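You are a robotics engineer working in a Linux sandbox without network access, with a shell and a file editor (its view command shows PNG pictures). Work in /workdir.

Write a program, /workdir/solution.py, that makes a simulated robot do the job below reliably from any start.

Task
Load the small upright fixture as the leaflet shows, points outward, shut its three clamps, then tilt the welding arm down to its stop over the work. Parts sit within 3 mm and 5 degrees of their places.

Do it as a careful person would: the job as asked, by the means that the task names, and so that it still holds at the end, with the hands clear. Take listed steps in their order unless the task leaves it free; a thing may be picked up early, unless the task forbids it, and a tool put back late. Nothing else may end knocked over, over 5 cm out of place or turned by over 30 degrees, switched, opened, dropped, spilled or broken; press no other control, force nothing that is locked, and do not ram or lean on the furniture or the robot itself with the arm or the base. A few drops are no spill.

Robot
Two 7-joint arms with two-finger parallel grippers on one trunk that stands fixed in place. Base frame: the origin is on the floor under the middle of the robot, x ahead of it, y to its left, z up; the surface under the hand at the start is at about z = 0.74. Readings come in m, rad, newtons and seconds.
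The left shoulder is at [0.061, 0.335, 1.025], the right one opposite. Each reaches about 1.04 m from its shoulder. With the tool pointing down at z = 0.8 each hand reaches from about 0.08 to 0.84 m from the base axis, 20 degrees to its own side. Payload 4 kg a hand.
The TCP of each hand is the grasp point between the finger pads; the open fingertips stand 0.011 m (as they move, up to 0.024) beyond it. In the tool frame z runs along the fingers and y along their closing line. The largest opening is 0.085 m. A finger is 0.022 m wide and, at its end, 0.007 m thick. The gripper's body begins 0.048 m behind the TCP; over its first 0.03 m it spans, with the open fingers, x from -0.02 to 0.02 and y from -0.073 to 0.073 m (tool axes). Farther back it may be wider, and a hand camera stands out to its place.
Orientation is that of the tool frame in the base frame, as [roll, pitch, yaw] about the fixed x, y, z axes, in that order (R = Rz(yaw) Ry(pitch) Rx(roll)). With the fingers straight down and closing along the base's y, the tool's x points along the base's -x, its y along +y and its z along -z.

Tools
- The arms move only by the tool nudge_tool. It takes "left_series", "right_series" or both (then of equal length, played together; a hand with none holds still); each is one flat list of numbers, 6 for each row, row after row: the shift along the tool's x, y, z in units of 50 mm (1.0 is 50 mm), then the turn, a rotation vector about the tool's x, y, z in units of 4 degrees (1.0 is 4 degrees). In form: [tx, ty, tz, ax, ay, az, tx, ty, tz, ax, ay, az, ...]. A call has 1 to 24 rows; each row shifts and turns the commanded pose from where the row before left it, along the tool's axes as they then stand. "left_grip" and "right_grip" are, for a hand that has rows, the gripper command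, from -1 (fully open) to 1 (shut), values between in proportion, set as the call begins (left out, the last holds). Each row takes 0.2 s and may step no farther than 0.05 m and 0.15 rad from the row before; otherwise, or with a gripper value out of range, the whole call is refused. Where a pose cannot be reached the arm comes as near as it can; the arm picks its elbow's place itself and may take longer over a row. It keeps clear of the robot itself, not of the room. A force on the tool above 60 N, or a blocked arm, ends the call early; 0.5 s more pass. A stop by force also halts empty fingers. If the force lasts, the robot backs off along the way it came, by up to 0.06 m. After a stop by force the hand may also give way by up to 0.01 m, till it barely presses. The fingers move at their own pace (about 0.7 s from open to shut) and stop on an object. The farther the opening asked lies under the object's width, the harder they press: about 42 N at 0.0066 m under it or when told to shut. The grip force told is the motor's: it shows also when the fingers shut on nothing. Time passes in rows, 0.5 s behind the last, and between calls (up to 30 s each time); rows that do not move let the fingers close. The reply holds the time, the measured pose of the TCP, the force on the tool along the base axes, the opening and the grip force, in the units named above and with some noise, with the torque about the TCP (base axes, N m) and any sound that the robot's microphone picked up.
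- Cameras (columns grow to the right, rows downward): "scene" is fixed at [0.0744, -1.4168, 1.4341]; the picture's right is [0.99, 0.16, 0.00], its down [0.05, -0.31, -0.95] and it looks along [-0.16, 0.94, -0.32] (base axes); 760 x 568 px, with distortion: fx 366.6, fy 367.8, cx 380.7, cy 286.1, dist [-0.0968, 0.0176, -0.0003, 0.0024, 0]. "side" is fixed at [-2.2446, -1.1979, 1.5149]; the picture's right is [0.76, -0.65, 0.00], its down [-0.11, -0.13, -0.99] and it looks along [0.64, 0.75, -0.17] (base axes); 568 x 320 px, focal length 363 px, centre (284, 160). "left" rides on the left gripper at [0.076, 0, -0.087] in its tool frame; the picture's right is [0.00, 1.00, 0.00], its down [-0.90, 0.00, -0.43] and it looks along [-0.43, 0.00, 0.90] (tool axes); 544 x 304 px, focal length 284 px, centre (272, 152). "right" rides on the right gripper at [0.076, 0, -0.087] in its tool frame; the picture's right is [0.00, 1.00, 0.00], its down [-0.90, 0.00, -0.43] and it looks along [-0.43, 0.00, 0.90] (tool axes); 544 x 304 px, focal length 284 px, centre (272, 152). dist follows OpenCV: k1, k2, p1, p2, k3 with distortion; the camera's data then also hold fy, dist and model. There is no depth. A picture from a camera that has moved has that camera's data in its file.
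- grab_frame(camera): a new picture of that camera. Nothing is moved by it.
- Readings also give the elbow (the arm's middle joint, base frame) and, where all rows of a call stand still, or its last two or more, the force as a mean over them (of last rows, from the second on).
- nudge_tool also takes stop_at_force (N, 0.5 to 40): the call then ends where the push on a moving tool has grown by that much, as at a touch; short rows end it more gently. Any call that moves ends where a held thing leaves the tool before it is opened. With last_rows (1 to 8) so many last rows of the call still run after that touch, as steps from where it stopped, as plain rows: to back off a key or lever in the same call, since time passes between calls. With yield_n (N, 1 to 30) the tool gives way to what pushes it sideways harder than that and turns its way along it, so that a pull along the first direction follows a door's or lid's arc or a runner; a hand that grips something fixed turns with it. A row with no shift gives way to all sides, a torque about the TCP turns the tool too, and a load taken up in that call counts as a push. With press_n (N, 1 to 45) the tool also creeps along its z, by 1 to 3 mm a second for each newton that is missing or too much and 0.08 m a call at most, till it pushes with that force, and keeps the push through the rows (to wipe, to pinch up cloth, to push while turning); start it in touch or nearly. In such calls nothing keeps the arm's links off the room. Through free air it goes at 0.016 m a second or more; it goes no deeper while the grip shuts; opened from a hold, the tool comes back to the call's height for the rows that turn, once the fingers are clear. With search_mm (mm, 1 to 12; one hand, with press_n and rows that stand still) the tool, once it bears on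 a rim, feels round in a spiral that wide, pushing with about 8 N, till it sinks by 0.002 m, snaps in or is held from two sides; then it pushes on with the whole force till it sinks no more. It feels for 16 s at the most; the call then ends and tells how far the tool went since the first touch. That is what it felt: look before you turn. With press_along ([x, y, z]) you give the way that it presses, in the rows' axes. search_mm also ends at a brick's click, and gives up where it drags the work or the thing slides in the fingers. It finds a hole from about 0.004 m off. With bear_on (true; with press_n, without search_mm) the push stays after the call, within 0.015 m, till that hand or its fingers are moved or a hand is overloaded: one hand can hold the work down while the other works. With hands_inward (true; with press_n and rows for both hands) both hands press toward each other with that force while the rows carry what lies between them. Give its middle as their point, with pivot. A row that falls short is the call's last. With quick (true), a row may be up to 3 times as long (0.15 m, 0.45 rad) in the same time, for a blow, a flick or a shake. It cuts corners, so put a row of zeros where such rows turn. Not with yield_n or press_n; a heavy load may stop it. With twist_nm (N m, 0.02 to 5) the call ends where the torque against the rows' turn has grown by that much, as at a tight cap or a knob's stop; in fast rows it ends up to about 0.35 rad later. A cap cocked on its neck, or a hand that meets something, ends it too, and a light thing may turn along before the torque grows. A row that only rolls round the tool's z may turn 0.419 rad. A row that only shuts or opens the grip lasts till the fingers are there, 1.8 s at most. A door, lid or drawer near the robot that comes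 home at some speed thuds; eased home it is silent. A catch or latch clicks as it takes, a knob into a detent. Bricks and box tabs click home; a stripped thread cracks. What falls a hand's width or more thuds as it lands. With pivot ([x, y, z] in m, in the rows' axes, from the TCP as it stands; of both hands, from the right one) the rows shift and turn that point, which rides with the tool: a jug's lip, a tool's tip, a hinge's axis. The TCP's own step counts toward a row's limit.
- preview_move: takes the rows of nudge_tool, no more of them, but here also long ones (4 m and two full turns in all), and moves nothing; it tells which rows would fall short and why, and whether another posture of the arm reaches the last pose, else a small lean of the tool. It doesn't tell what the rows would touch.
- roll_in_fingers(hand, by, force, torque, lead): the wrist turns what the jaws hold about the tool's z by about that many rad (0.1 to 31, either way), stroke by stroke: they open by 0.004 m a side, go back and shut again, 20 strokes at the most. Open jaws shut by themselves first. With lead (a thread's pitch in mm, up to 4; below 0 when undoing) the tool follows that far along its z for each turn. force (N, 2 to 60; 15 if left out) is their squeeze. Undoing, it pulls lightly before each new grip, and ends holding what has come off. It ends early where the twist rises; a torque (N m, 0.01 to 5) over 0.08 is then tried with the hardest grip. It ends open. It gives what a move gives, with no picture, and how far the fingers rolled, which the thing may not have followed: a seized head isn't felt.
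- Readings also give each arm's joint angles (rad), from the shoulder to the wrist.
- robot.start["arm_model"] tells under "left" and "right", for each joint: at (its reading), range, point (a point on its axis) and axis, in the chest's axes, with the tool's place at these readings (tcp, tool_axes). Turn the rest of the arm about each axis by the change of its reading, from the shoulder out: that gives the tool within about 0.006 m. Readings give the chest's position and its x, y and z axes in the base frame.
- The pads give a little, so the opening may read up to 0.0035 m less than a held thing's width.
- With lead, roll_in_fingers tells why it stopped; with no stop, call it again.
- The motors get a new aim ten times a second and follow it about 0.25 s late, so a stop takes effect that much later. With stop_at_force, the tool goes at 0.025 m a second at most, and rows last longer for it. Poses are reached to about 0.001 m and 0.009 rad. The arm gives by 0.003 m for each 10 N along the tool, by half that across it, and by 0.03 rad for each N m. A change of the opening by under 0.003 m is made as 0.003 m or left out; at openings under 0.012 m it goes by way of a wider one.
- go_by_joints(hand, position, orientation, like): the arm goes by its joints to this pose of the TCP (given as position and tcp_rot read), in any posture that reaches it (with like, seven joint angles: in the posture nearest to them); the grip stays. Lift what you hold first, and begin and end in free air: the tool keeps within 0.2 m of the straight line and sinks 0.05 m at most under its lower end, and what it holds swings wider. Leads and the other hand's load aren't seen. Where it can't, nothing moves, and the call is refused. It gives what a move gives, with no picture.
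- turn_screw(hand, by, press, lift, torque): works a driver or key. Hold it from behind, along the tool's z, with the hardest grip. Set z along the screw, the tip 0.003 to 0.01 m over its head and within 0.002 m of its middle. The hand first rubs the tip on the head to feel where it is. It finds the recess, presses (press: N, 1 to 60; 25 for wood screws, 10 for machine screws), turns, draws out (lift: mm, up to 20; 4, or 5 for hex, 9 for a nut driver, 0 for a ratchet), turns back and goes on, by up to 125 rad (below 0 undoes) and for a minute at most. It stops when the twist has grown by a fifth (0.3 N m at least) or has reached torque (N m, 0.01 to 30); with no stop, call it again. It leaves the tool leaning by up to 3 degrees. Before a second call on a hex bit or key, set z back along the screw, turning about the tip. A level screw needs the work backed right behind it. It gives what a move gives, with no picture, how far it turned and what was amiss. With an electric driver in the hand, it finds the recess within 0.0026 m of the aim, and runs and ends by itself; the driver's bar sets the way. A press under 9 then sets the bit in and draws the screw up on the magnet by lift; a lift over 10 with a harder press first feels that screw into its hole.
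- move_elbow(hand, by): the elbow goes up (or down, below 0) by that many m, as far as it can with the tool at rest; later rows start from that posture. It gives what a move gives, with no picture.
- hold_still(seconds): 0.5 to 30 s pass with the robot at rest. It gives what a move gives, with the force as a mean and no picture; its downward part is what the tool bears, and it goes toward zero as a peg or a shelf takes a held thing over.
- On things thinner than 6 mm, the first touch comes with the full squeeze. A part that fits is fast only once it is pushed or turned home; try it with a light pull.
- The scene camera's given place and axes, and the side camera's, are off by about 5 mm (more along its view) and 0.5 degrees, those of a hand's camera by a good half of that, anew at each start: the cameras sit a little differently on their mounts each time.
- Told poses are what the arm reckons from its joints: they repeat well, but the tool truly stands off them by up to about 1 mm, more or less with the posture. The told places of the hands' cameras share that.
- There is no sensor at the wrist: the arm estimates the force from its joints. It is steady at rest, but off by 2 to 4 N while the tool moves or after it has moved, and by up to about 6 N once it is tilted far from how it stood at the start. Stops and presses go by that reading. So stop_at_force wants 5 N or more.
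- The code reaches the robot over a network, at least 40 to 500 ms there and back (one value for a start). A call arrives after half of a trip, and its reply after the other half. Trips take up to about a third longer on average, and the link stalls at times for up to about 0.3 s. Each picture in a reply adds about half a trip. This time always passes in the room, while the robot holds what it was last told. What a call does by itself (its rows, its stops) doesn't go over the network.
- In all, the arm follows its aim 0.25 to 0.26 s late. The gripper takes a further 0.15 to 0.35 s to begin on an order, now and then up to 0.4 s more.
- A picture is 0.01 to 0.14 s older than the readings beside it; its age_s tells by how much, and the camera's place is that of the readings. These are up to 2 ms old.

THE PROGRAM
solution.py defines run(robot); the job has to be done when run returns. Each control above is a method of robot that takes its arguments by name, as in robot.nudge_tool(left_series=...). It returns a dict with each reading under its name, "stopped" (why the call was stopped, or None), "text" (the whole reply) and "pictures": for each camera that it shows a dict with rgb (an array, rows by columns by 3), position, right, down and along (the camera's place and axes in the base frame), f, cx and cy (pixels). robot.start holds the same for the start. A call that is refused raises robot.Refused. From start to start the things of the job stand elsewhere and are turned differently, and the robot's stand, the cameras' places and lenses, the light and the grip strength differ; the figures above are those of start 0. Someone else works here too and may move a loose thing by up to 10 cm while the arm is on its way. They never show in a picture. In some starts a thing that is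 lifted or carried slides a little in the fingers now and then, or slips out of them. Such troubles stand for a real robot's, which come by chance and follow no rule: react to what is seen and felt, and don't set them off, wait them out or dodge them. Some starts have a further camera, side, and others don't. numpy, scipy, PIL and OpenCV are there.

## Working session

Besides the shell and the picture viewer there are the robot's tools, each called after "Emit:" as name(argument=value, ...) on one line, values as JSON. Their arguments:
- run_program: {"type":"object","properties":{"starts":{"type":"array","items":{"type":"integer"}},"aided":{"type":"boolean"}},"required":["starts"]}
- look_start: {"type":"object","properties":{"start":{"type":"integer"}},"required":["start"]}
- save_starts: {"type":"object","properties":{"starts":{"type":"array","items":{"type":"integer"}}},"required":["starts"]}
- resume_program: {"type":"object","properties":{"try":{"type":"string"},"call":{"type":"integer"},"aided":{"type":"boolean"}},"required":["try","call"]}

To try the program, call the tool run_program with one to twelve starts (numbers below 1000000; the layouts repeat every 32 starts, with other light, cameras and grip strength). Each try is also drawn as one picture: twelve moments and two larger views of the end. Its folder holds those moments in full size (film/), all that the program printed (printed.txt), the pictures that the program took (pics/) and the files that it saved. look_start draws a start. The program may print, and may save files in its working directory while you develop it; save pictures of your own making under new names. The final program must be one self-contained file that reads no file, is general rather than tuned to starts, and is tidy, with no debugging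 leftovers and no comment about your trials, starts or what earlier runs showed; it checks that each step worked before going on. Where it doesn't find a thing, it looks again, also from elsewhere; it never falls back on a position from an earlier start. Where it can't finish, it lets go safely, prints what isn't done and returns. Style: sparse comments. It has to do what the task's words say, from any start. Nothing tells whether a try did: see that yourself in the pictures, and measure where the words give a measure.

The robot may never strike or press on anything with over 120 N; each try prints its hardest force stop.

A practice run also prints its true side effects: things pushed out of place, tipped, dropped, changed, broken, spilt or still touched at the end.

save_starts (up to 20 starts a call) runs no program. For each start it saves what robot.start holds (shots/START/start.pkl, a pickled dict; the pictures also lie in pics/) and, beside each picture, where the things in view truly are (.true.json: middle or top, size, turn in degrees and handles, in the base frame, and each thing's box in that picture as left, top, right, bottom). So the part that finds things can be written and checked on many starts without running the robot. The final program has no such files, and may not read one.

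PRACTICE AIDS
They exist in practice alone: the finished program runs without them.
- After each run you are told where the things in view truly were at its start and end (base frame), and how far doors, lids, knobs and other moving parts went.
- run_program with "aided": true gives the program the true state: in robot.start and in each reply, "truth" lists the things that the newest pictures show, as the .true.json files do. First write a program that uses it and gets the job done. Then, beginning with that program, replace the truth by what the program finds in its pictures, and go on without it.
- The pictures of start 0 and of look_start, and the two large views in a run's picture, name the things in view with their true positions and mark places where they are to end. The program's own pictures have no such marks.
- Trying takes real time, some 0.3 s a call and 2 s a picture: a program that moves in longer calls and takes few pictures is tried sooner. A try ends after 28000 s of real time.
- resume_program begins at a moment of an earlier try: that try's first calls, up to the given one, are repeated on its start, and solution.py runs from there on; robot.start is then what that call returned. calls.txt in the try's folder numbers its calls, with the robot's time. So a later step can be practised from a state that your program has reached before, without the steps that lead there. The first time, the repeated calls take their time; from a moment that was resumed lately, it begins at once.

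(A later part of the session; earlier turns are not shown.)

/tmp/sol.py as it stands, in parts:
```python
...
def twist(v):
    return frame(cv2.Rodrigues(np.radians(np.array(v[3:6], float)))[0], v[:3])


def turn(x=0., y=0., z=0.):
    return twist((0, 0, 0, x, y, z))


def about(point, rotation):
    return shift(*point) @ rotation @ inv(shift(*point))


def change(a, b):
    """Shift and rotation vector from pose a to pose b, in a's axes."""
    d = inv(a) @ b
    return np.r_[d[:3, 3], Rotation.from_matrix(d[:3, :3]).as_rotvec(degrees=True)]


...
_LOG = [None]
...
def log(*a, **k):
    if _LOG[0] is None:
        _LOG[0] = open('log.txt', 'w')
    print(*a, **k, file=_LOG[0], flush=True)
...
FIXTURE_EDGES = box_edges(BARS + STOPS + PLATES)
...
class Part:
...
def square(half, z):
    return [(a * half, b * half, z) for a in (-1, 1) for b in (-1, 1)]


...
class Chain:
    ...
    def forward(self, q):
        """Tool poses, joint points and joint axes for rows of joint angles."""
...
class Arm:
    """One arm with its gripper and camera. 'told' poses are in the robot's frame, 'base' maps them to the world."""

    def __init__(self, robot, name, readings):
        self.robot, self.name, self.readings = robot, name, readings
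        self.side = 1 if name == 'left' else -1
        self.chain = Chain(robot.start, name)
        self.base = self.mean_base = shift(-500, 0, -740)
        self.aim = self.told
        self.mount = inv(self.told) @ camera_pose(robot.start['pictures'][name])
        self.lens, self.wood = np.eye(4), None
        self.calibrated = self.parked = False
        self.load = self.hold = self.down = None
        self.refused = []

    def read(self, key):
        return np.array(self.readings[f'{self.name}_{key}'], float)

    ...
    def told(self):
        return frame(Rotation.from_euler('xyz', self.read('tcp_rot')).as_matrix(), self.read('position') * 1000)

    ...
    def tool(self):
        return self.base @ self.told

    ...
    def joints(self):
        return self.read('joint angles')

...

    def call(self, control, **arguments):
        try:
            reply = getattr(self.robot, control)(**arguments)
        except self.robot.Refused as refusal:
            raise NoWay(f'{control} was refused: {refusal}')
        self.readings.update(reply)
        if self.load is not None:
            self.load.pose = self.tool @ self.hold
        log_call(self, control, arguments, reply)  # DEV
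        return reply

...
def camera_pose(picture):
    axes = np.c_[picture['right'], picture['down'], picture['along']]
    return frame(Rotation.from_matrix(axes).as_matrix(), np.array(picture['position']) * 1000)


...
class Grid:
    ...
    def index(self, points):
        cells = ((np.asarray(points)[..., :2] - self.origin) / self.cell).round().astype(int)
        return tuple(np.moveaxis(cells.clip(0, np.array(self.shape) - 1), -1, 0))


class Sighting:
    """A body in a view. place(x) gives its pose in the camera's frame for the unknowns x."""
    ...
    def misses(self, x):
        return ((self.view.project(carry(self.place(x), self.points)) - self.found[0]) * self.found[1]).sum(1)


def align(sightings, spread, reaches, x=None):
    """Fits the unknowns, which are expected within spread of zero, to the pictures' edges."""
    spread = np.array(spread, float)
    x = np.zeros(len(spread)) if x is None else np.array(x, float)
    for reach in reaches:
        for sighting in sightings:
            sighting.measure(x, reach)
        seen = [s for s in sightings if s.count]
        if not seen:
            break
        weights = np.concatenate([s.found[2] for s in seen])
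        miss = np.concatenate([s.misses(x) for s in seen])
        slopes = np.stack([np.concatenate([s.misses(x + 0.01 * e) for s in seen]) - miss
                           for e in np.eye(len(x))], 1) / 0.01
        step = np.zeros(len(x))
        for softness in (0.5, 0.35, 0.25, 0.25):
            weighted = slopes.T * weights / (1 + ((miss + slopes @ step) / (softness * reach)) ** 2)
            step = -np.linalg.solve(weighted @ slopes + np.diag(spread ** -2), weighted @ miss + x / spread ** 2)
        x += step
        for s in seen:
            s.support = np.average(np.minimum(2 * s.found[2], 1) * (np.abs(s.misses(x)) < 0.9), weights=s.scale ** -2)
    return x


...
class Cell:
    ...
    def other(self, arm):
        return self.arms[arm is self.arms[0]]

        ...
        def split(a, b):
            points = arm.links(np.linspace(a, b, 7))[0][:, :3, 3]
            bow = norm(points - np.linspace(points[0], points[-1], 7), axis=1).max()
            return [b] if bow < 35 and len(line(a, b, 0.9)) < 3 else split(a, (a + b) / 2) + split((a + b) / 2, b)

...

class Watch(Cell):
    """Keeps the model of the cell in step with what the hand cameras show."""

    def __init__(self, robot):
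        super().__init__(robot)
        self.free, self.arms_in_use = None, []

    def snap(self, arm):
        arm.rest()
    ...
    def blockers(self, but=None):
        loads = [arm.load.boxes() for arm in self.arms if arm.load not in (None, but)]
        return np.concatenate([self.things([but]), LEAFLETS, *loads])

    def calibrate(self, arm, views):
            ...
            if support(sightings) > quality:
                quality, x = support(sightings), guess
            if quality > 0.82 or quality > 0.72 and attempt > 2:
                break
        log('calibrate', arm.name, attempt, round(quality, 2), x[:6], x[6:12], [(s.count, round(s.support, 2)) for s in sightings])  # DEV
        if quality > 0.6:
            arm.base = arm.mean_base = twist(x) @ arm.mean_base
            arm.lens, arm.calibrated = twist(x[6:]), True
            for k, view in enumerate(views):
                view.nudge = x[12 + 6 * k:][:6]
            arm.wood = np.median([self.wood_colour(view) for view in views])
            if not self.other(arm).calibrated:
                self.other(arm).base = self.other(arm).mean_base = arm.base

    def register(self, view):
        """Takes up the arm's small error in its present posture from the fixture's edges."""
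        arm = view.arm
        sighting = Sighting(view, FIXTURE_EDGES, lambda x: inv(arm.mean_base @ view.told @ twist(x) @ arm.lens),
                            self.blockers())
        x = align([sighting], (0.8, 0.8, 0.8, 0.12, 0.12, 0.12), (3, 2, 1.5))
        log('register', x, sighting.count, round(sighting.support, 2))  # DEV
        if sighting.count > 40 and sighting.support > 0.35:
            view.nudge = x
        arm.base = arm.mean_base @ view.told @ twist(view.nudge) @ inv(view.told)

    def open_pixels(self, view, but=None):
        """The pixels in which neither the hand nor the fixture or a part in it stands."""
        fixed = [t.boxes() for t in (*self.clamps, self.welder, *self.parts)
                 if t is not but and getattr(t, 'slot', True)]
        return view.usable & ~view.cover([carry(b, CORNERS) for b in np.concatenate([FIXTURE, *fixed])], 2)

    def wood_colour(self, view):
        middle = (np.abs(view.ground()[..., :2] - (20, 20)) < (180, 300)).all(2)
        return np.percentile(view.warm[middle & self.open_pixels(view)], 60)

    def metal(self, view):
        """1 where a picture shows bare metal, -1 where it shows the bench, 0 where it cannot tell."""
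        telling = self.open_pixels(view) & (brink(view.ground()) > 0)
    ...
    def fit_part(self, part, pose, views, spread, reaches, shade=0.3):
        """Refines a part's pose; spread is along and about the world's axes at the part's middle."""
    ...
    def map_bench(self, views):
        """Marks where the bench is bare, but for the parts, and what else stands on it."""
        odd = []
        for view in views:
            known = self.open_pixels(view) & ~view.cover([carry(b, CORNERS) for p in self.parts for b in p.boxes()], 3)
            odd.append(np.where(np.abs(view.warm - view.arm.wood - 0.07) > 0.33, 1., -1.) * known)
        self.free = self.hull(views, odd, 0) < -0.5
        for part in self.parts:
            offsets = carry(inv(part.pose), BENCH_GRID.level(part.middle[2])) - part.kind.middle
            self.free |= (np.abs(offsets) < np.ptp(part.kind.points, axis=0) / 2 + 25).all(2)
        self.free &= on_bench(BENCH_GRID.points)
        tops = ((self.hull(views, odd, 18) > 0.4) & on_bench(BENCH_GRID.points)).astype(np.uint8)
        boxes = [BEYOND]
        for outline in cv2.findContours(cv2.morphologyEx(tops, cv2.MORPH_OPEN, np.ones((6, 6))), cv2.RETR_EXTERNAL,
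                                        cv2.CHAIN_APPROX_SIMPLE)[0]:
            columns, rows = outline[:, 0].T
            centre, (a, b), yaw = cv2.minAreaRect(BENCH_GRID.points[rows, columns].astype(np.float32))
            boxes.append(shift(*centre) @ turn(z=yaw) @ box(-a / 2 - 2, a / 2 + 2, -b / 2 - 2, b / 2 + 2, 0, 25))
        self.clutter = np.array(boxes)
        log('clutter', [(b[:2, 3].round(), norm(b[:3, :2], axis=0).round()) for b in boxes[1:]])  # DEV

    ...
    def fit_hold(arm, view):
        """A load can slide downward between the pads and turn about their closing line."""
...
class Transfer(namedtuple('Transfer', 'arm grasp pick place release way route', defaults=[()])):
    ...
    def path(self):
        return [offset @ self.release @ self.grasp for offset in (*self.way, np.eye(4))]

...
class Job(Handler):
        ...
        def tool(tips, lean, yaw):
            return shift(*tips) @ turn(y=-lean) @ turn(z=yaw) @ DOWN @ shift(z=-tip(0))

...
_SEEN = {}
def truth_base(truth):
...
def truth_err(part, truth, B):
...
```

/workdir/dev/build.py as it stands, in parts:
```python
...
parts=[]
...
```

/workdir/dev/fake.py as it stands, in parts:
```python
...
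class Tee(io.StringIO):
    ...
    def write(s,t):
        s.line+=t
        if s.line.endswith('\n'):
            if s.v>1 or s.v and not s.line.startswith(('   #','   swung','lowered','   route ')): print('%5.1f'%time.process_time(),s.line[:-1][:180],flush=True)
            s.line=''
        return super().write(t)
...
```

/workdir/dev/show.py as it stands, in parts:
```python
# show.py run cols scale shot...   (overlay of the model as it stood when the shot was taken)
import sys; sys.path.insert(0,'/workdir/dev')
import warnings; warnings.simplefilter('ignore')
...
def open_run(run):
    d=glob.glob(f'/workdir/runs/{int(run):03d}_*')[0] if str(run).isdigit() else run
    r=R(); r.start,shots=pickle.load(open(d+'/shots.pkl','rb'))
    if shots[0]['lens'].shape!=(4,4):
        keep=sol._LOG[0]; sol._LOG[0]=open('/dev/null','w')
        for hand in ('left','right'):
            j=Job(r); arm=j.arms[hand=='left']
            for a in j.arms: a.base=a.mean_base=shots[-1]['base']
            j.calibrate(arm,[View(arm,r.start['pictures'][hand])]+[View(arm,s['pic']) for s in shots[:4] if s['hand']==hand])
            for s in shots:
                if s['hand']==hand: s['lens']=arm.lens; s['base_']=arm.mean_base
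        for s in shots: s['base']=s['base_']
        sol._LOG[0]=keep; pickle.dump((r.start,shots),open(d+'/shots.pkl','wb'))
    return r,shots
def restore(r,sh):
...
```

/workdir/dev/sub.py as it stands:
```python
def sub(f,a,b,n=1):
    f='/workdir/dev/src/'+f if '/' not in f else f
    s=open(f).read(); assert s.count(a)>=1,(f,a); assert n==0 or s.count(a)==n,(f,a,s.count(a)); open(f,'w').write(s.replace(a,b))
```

```bash
cd /workdir; export OMP_NUM_THREADS=1 OPENBLAS_NUM_THREADS=1; cat > dev/tjoint.py <<'E'
import sys; sys.path.insert(0,'/workdir/dev')
from show import *
sol._LOG[0]=open('/dev/null','w')
for run in sys.argv[1:]:
  r,shots=open_run(run); sol._SEEN.clear(); B=truth_base(r.start['truth'])
  hand=max(('left','right'),key=lambda h:sum(s['hand']==h for s in shots))
  data=[]
  for k,sh in enumerate(shots):
    if sh['hand']!=hand or k<4: continue
    j,arm,v=restore(r,sh)
    if arm.load: arm.load.pose=arm.tool@arm.hold
    s=Sighting(v,FIXTURE_EDGES,lambda x: inv(arm.mean_base@v.told@twist(x)@arm.lens),j.blockers())
    y=align([s],(2,2,2,.3,.3,.3),(9,7,5,4,3,2,1.5))
    if s.count<200 or s.support<0.75: continue
    m=s.misses(y); S=np.stack([s.misses(y+0.01*e)-m for e in np.eye(6)],1)/0.01; w=s.found[2]/(1+(m/0.4)**2)
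    _,P,A=(a[0] for a in arm.chain.forward(arm.joints[None])); C=v.told
    J=[change(C,inv(arm.mean_base)@twist(0.01*e)@arm.mean_base@C)/0.01 for e in np.eye(6)]+list(np.eye(6))+[change(C,about(p,turn(*0.01*a))@C)/0.01 for p,a in zip(P,A)]
    data.append((S*np.sqrt(w)[:,None],(S@y-m)*np.sqrt(w),np.array(J).T,w.sum()))
  out=run.split('/')[-1]+' %d'%len(data)
  for name,sp in (('none',[1e-4]*19),('base+lens',[2]*3+[.2]*3+[2]*3+[.2]*3+[1e-4]*7),('joints',[2]*3+[.2]*3+[2]*3+[.2]*3+[.2]*7)):
    M=np.concatenate([S@J for S,b,J,w in data]); b=np.concatenate([d[1] for d in data]); th=np.linalg.solve(M.T@M+np.diag(np.array(sp,float)**-2),M.T@b)
    res=[np.sqrt(((S@J@th-b)**2).sum()/w) for S,b,J,w in data]
    out+=' | %s rms %.2f max %.2f'%(name,np.sqrt(np.mean(np.square(res))),max(res))
  print(out,'floor %.2f'%np.mean([np.sqrt(((S@np.linalg.lstsq(S,b,rcond=None)[0]-b)**2).sum()/w) for S,b,J,w in data]))
  print('    base',th[:6].round(1),'true',(-change(np.eye(4),arm.mean_base@inv(B))).round(1),'lens',th[6:12].round(1),'joints',th[12:].round(2),flush=True)
E
timeout 550 python dev/tjoint.py runs/025_start130 runs/025_start129 runs/025_start117 runs/025_start111 runs/025_start114 runs/023_start85 runs/023_start80 runs/025_start132 | sed -E 's/ +/ /g; s/\[ /[/g; s/ \]/]/g'
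```

```text
025_start130 57 | none rms 3.61 max 5.83 | base+lens rms 1.22 max 3.47 | joints rms 0.46 max 1.06 floor 0.31
 base [1.4 2.6 -2. 0.1 0.1 -0.3] true [1.7 2.2 -1.4 0.1 -0. -0.3] lens [-1.1 0.4 0.1 -0.1 0.2 -0.1] joints [-0.04 -0.53 0.22 0.01 -0.01 0.05 0.2]
025_start129 15 | none rms 1.83 max 4.92 | base+lens rms 0.59 max 1.18 | joints rms 0.50 max 0.93 floor 0.35
 base [-0.6 -0.7 -0.6 -0.1 0.1 -0.] true [0.1 -1.4 -0.7 -0. -0. 0.] lens [0.4 -0. 0.3 -0. 0. 0.1] joints [0.1 0.11 0.06 -0.13 0.1 0.05 0.04]
025_start117 32 | none rms 1.07 max 2.41 | base+lens rms 0.55 max 0.85 | joints rms 0.52 max 0.95 floor 0.36
 base [-0.7 -0.1 -1.3 0. 0.1 0.1] true [-0. -0. -0.9 0. 0. 0.1] lens [0.1 0.6 0.2 0.1 -0. 0.1] joints [-0.01 0. -0. -0.08 0.02 0.02 0.03]
025_start111 32 | none rms 2.58 max 5.03 | base+lens rms 2.11 max 3.36 | joints rms 0.39 max 0.63 floor 0.28
 base [-1. -0.4 -0.4 -0.1 0.2 0.1] true [-1.3 -0.8 -0.2 -0. 0.1 0.] lens [-0.7 0.3 0. 0.1 0.2 0.] joints [0.04 -0.24 -0.08 0.27 0.19 -0.35 0.05]
025_start114 33 | none rms 1.29 max 3.00 | base+lens rms 0.50 max 0.72 | joints rms 0.47 max 0.68 floor 0.33
 base [-1. 0.4 -1.2 -0.1 0.1 0.] true [-1.6 1.2 -0.6 0. 0. 0.1] lens [-0.3 -0.6 0.2 -0.1 0.1 0.1] joints [0.05 -0.01 0.01 -0.06 0.01 -0.01 -0.05]
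023_start85 20 | none rms 1.91 max 2.25 | base+lens rms 0.64 max 0.85 | joints rms 0.51 max 0.68 floor 0.38
 base [1.7 0.3 -1.8 0.3 -0.2 -0.] true [0. 1.1 -1.4 0.1 -0. 0.1] lens [0.2 -1.3 -2.1 -0.2 -0. -0.] joints [-0.12 0.05 -0.1 0.05 -0.16 0.02 0.01]
023_start80 15 | none rms 1.76 max 4.34 | base+lens rms 0.60 max 0.85 | joints rms 0.48 max 0.70 floor 0.37
 base [-1. 0.9 -1.1 -0. 0. -0.1] true [-2.4 0.1 -1.2 0. 0. -0.] lens [-0.2 -0.4 -0. -0. 0.1 0.] joints [0.06 0.09 -0.06 -0.15 0.03 -0.05 -0.01]
025_start132 28 | none rms 0.82 max 2.49 | base+lens rms 0.44 max 0.69 | joints rms 0.40 max 0.72 floor 0.29
 base [-0.9 0.2 -0.6 -0. 0.2 0.] true [-0.8 0.1 -0.1 0. -0. -0.] lens [-0.3 -0.4 0.1 -0. 0.1 0.1] joints [-0.01 -0.01 0.1 -0.08 -0.05 0. 0.06]
```

```bash
cd /workdir; ls runs/*/shots.pkl | sed 's/_start.*//' | sort | uniq -c; du -sh runs; df -h /workdir | tail -1; grep -n "\.base\b\|mean_base\|nudge\b" dev/src/*.py | grep -v "nudge_tool" | cut -c1-170
```

```text
      1 runs/005
      1 runs/006
      1 runs/009
      4 runs/010
      1 runs/011
      4 runs/012
      2 runs/013
     10 runs/014
     10 runs/015
     10 runs/016
     12 runs/017
     12 runs/018
     12 runs/019
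      3 runs/022
     12 runs/023
     10 runs/024
     12 runs/025
5.9G	runs
/dev/vda        252G  7.4G   74G  10% /
dev/src/30_arm.py:87:        self.base = self.mean_base = shift(-500, 0, -740)
dev/src/30_arm.py:104:        return self.base @ self.told
dev/src/30_arm.py:116:        return self.base[:3, :3] @ self.read('wrist_force')
dev/src/30_arm.py:136:        return self.base @ tools, self.base @ links
dev/src/30_arm.py:166:        to_told = (self.aim @ inv(self.told) if trim else np.eye(4)) @ inv(self.base)
dev/src/30_arm.py:193:            log('REFUSED', refusal, self.joints, q, pp(self.base @ pose @ inv(DOWN)))  # DEV
dev/src/40_see.py:4:    """A hand camera's picture. 'nudge' corrects its place for the arm's error in this very posture."""
dev/src/40_see.py:7:        self.arm, self.told, self.nudge = arm, camera_pose(picture), np.zeros(6)
dev/src/40_see.py:19:        return self.arm.mean_base @ self.told @ twist(self.nudge) @ self.arm.lens
dev/src/50_plan.py:90:        boxes, other = [self.obstacles(but), arm.base @ STAND], self.other(arm)
dev/src/50_plan.py:99:        paths, miss = arm.chain.follow(q, inv(arm.base) @ poses)
dev/src/50_plan.py:114:        span = arm.chain.span(inv(arm.base) @ poses)
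dev/src/50_plan.py:116:                and gaps(poses[:, None] @ hand_boxes(40), arm.base @ TRUNK, 20).min() >= 11 + spare)
dev/src/50_plan.py:121:        q = arm.chain.postures(inv(arm.base) @ poses[0]) if self.in_reach(arm, poses) else ()
dev/src/50_plan.py:265:                path, miss = arm.chain.follow(q[None], inv(arm.base) @ poses[1::2])
dev/src/50_plan.py:291:            ahead = 100 + (inv(arm.base) @ tools)[:, 0, 3]
dev/src/50_plan.py:340:            self.arrive(arm, [arm.base @ shift(230, arm.side * 680, 1200) @ turn(z=arm.side * 35) @ DOWN])
dev/src/60_watch.py:30:            return inv(twist(x) @ arm.mean_base @ views[k].told @ twist(x[12 + 6 * k:]) @ twist(x[6:]))
dev/src/60_watch.py:52:            arm.base = arm.mean_base = twist(x) @ arm.mean_base
dev/src/60_watch.py:55:                view.nudge = x[12 + 6 * k:][:6]
dev/src/60_watch.py:58:                self.other(arm).base = self.other(arm).mean_base = arm.base
dev/src/60_watch.py:63:        sighting = Sighting(view, FIXTURE_EDGES, lambda x: inv(arm.mean_base @ view.told @ twist(x) @ arm.lens),
dev/src/60_watch.py:68:            view.nudge = x
dev/src/60_watch.py:69:        arm.base = arm.mean_base @ view.told @ twist(view.nudge) @ inv(view.told)
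dev/src/65_look.py:46:            arm.move([arm.base @ shift(*arm.told[:2, 3], 1230) @ turn(z=yaw) @ DOWN])
dev/src/65_look.py:52:            arm.base = arm.mean_base = inv(pose) @ arm.base
dev/src/70_handle.py:90:        span = np.stack([arm.chain.span(inv(arm.base) @ tools) for arm in self.arms_in_use], -1)
```

```bash
cd /workdir; python - <<'E'
import sys; sys.path.insert(0,'dev')
from sub import sub
sub('30_arm.py','''    """One arm with its gripper and camera. 'told' poses are in the robot's frame, 'base' maps them to the world."""
''','''    """One arm with its gripper and camera. 'told' poses are in the robot's frame, 'base' maps them to the world.
    It differs from 'mean_base' by what the 'bias' of hand, stand and joints amounts to in the present posture."""
''')
sub('30_arm.py','''        self.lens, self.wood = np.eye(4), None
''','''        self.lens, self.wood = np.eye(4), None
        self.bias, self.doubt = np.zeros(19), np.diag(np.repeat((1, 0.1, 2, 0.15, 0.2), (3, 3, 3, 3, 7)) ** 2)
''')
sub('30_arm.py','''    def call(self, control, **arguments):
''','''    def leverage(self):
        """How the camera's pose, in its own axes, changes with each part of the bias."""
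        camera, (_, points, axes) = self.told @ self.mount, self.chain.forward(self.joints[None])
        points, axes = np.r_[[(450, 0, 800)] * 3, points[0]], np.r_[np.eye(3), axes[0]]
        shifts = np.r_[np.eye(3), np.radians(np.cross(axes, camera[:3, 3] - points))]
        return np.r_[np.eye(6), np.c_[shifts @ camera[:3, :3], np.r_[np.zeros((3, 3)), axes] @ camera[:3, :3]]].T

    def reckon(self):
        camera = self.told @ self.mount
        self.base = self.mean_base @ camera @ twist(self.leverage() @ self.bias) @ inv(camera)

    def call(self, control, **arguments):
''')
sub('30_arm.py','''        self.readings.update(reply)
''','''        self.readings.update(reply)
        self.reckon()
''')
sub('40_see.py','''        self.arm, self.told, self.nudge = arm, camera_pose(picture), np.zeros(6)
''','''        self.arm, self.told, self.nudge, self.leverage = arm, camera_pose(picture), np.zeros(6), arm.leverage()
''')
sub('40_see.py','''found[0]) * self.found[1]).sum(1)
''','''found[0]) * self.found[1]).sum(1)

    def slopes(self, x):
        return (np.array([self.misses(x + 0.01 * e) for e in np.eye(len(x))]) - self.misses(x)).T / 0.01
''')
sub('40_see.py','''        miss = np.concatenate([s.misses(x) for s in seen])
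        slopes = np.stack([np.concatenate([s.misses(x + 0.01 * e) for s in seen]) - miss
                           for e in np.eye(len(x))], 1) / 0.01
''','''        miss, slopes = np.concatenate([s.misses(x) for s in seen]), np.concatenate([s.slopes(x) for s in seen])
''')
s=open('dev/src/60_watch.py').read()
a=s.index('    def register(self, view):'); b=s.index('    def open_pixels')
s=s[:a]+'''    def register(self, view):
        """Learns more about the arm's bias from the fixture's edges in a view, as a Kalman filter does."""
        arm, leverage, fits = view.arm, view.leverage, []
        arm.doubt[:6, :6] += np.diag(np.repeat(TUNE[0], 3) ** 2)
        root, trust = np.linalg.cholesky(leverage @ arm.doubt @ leverage.T), TUNE[1]

        def fixture(x):
            return inv(arm.mean_base @ view.told @ twist(leverage @ arm.bias + root @ x) @ arm.lens)

        for reaches in ((3, 2, 1.5), (9, 7, 5, 4, 3, 2, 1.5)):
            sighting = Sighting(view, FIXTURE_EDGES, fixture, self.blockers())
            fits.append((align([sighting], np.full(6, trust), reaches), sighting))
        x, sighting = max(fits, key=lambda fit: fit[1].weight * fit[1].support - TUNE[2] * fit[0] @ fit[0])
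        log('register', leverage @ arm.bias + root @ x, sighting.count, round(sighting.support, 2), [(round(s.support, 2), round(norm(x), 1)) for x, s in fits])  # DEV
        self.last = sighting, x  # DEV
        if sighting.count > 40 and sighting.support > TUNE[3]:
            slopes, gain = trust * sighting.slopes(x), arm.doubt @ leverage.T @ inv(root).T
            left = inv(np.eye(6) + sighting.support * slopes.T @ slopes)
            arm.bias, arm.doubt = arm.bias + gain @ x, arm.doubt - gain @ (np.eye(6) - left) @ gain.T
        view.nudge = leverage @ arm.bias
        arm.reckon()

'''+s[b:]
s=s.replace('''            for k, view in enumerate(views):
                view.nudge = x[12 + 6 * k:][:6]
''','''            for view in views:
                self.register(view)
''').replace('self.other(arm).mean_base = arm.base','self.other(arm).mean_base = arm.mean_base').replace('class Watch(Cell):','TUNE = [(0.25, 0.04), 0.6, 1, 0.5]\n\n\nclass Watch(Cell):')
open('dev/src/60_watch.py','w').write(s)
E
cat > dev/tfilter.py <<'E'
# replays the shots of saved runs through register; scores part and load errors against the truth
import sys; sys.path.insert(0,'/workdir/dev')
from show import *
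sol._LOG[0]=open('/dev/null','w')
def old_register(j,view):
    arm=view.arm
    s=Sighting(view,FIXTURE_EDGES,lambda x: inv(arm.mean_base@view.told@twist(x)@arm.lens),j.blockers())
    x=align([s],(0.8,0.8,0.8,0.12,0.12,0.12),(3,2,1.5)); view.nudge=np.zeros(6)
    if s.count>40 and s.support>0.35: view.nudge=x
    arm.base=arm.mean_base@view.told@twist(view.nudge)@inv(view.told); j.last=s,x
tunes=eval(sys.argv[1]); res={}
for run in sys.argv[2:]:
    r,shots=open_run(run); sol._SEEN.clear(); B=truth_base(r.start['truth'])
    cal={h:next((s for s in shots[4:] if s['hand']==h and s['wood'] is not None),None) for h in ('left','right')}
    state={}; E={}
    items=[]
    for h in cal:
        if cal[h]: items.append((-1,dict(cal[h],pic=r.start['pictures'][h],last={k:v for k,v in r.start.items() if k not in('pictures','truth')},parts=[],load=None,tag='',levers=[0]*4)))
    items+=[(k,dict(s,base=cal[s['hand']]['base'],lens=cal[s['hand']]['lens'])) for k,s in enumerate(shots) if cal[s['hand']]]
    for k,sh in items:
        j,arm,v=restore(r,sh)
        if arm.load: arm.load.pose=arm.tool@arm.hold
        nxt=shots[k+1] if 0<=k<len(shots)-1 else None; hold=part=None
        if sh['tag'].startswith('hold') and arm.load:
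            arm.down=-arm.tool[2,:3]; hold=j.fit_hold(arm,v)
        elif sh['tag'].startswith(('inspect','confirm')) and nxt and len(nxt['parts'])==len(sh['parts']):
            c=[(norm(a[1]-b[1]),i) for i,(a,b) in enumerate(zip(sh['parts'],nxt['parts'])) if a[0]==sh['tag'][8:] and not a[2]]
            if c:
                part=j.parts[max(c)[1]]
                if sh['tag'].startswith('inspect'): part.pose=nxt['parts'][max(c)[1]][1]
        for t,tune in enumerate(tunes):
            if tune is None: old_register(j,v)
            else:
                sol.TUNE[:]=tune
                if (t,sh['hand']) not in state: state[t,sh['hand']]=Arm(r,'left',dict(r.start)); 
                st=state[t,sh['hand']]; arm.bias,arm.doubt=st.bias,st.doubt
                j.register(v); st.bias,st.doubt=arm.bias,arm.doubt
            if j.last[0].count>150: E.setdefault((t,'sup'),[]).append(1-j.last[0].support)
            if hold is not None:
                e=truth_err(Part(arm.load.kind,arm.tool@hold),sh['truth'],B); key='hold'+'_at'*bool(norm((arm.tool@hold)[:2,3]*(1,0))<12 and abs((arm.tool@hold)[1,3])<90)
            elif part is not None:
                f=j.fit_part(part,part.pose,[v],(3,3,.3,.3,.3,3),(6,4,2.5,1.5)); e=truth_err(Part(part.kind,f.pose),sh['truth'],B) if f.support>0.6 else None; key=sh['tag'][:7]
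            else: continue
            if e is not None and norm(e[:3])<12: E.setdefault((t,key),[]).append(norm(e[:3]))
    print(run[-12:],' | '.join(' '.join('%.2f'%np.sqrt(np.mean(np.square(E.get((t,key),[0])))) for key in ('sup','inspect','confirm','hold','hold_at')) for t in range(len(tunes))),flush=True)
    for key,e in E.items(): res.setdefault(key,[]).extend(e)
for t,tune in enumerate(tunes):
    print(tune,' '.join('%s %.2f (>2: %d, >3: %d of %d)'%(key,np.sqrt(np.mean(np.square(e))),(e>2).sum(),(e>3).sum(),len(e)) for key in ('sup','inspect','confirm','hold','hold_at') for e in [np.array(res[t,key])]))
E
export OMP_NUM_THREADS=1 OPENBLAS_NUM_THREADS=1; python dev/build.py out=/tmp/sol.py; T="[None,[(0.25,0.04),0.6,1,0.5],[(0.25,0.04),0.3,1,0.5],[(0.12,0.02),0.3,1,0.5]]"
(NOBUILD=1 timeout 560 python dev/tfilter.py "$T" runs/025_start{130,111,129,117,114} > /tmp/f1.txt 2>&1 &  NOBUILD=1 timeout 560 python dev/tfilter.py "$T" runs/023_start{85,80,100,79} runs/025_start132 > /tmp/f2.txt 2>&1; wait); cat /tmp/f1.txt /tmp/f2.txt
```

```text
/tmp/sol.py 2436 lines
025_start130 0.34 5.04 5.15 5.32 3.02 | 0.15 3.78 2.68 3.21 2.91 | 0.21 2.92 3.27 3.40 2.91 | 0.26 2.46 3.34 3.45 2.92
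025_start111 0.24 1.83 2.56 2.45 1.52 | 0.15 1.22 1.33 1.71 0.98 | 0.16 1.54 1.43 1.84 0.97 | 0.17 1.56 1.44 1.89 1.07
025_start129 0.27 1.26 1.30 1.41 1.78 | 0.24 1.27 1.10 1.69 1.84 | 0.25 1.20 1.11 1.70 1.87 | 0.26 1.20 1.10 1.66 1.82
025_start117 0.19 0.93 1.07 1.98 1.89 | 0.18 0.88 0.86 2.22 2.04 | 0.19 0.86 0.82 2.24 2.04 | 0.21 0.84 0.80 2.23 2.01
025_start114 0.24 1.50 1.13 1.94 1.85 | 0.20 1.29 1.09 2.02 2.04 | 0.21 1.30 1.06 1.94 2.07 | 0.23 1.25 1.09 1.87 2.07
None sup 0.27 (>2: 0, >3: 0 of 311) inspect 2.92 (>2: 15, >3: 12 of 60) confirm 2.89 (>2: 15, >3: 13 of 56) hold 3.43 (>2: 54, >3: 38 of 114) hold_at 2.25 (>2: 17, >3: 6 of 35)
[(0.25, 0.04), 0.6, 1, 0.5] sup 0.18 (>2: 0, >3: 0 of 311) inspect 2.26 (>2: 8, >3: 6 of 62) confirm 1.55 (>2: 4, >3: 3 of 53) hold 2.43 (>2: 45, >3: 17 of 116) hold_at 2.26 (>2: 11, >3: 3 of 33)
[(0.25, 0.04), 0.3, 1, 0.5] sup 0.21 (>2: 0, >3: 0 of 312) inspect 1.88 (>2: 8, >3: 6 of 61) confirm 1.81 (>2: 5, >3: 5 of 54) hold 2.52 (>2: 49, >3: 18 of 116) hold_at 2.27 (>2: 11, >3: 3 of 33)
[(0.12, 0.02), 0.3, 1, 0.5] sup 0.23 (>2: 0, >3: 0 of 312) inspect 1.67 (>2: 11, >3: 4 of 61) confirm 1.84 (>2: 5, >3: 5 of 54) hold 2.53 (>2: 51, >3: 17 of 115) hold_at 2.26 (>2: 10, >3: 3 of 34)
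/023_start85 0.34 1.26 1.90 1.43 1.57 | 0.28 1.21 1.21 1.66 1.40 | 0.31 1.23 1.71 1.74 1.50 | 0.32 1.26 1.64 1.75 1.60
/023_start80 0.29 1.08 1.62 2.32 1.95 | 0.27 1.12 0.98 2.02 2.03 | 0.27 0.96 1.08 2.20 2.04 | 0.30 0.93 1.12 2.27 2.10
023_start100 0.26 1.74 1.79 2.06 1.76 | 0.24 1.72 1.06 1.91 1.59 | 0.27 1.65 1.06 1.87 1.54 | 0.30 1.65 1.08 1.84 1.50
/023_start79 0.28 0.80 1.06 1.20 1.15 | 0.26 0.83 0.93 1.63 1.44 | 0.28 0.89 0.96 1.57 1.37 | 0.29 0.92 0.97 1.43 1.22
025_start132 0.14 1.02 1.32 1.75 1.62 | 0.12 0.97 1.09 2.01 1.91 | 0.12 0.87 1.05 1.98 1.84 | 0.13 0.87 1.04 1.99 1.81
None sup 0.28 (>2: 0, >3: 0 of 316) inspect 1.30 (>2: 7, >3: 1 of 47) confirm 1.54 (>2: 7, >3: 1 of 38) hold 1.86 (>2: 18, >3: 7 of 83) hold_at 1.66 (>2: 5, >3: 1 of 22)
[(0.25, 0.04), 0.6, 1, 0.5] sup 0.25 (>2: 0, >3: 0 of 316) inspect 1.29 (>2: 5, >3: 2 of 47) confirm 1.04 (>2: 0, >3: 0 of 38) hold 1.88 (>2: 26, >3: 4 of 83) hold_at 1.75 (>2: 9, >3: 0 of 22)
[(0.25, 0.04), 0.3, 1, 0.5] sup 0.27 (>2: 0, >3: 0 of 316) inspect 1.22 (>2: 5, >3: 1 of 47) confirm 1.13 (>2: 1, >3: 0 of 38) hold 1.90 (>2: 24, >3: 6 of 83) hold_at 1.72 (>2: 9, >3: 0 of 22)
[(0.12, 0.02), 0.3, 1, 0.5] sup 0.29 (>2: 0, >3: 0 of 316) inspect 1.22 (>2: 4, >3: 2 of 47) confirm 1.13 (>2: 1, >3: 0 of 38) hold 1.89 (>2: 23, >3: 9 of 83) hold_at 1.71 (>2: 8, >3: 0 of 22)
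```

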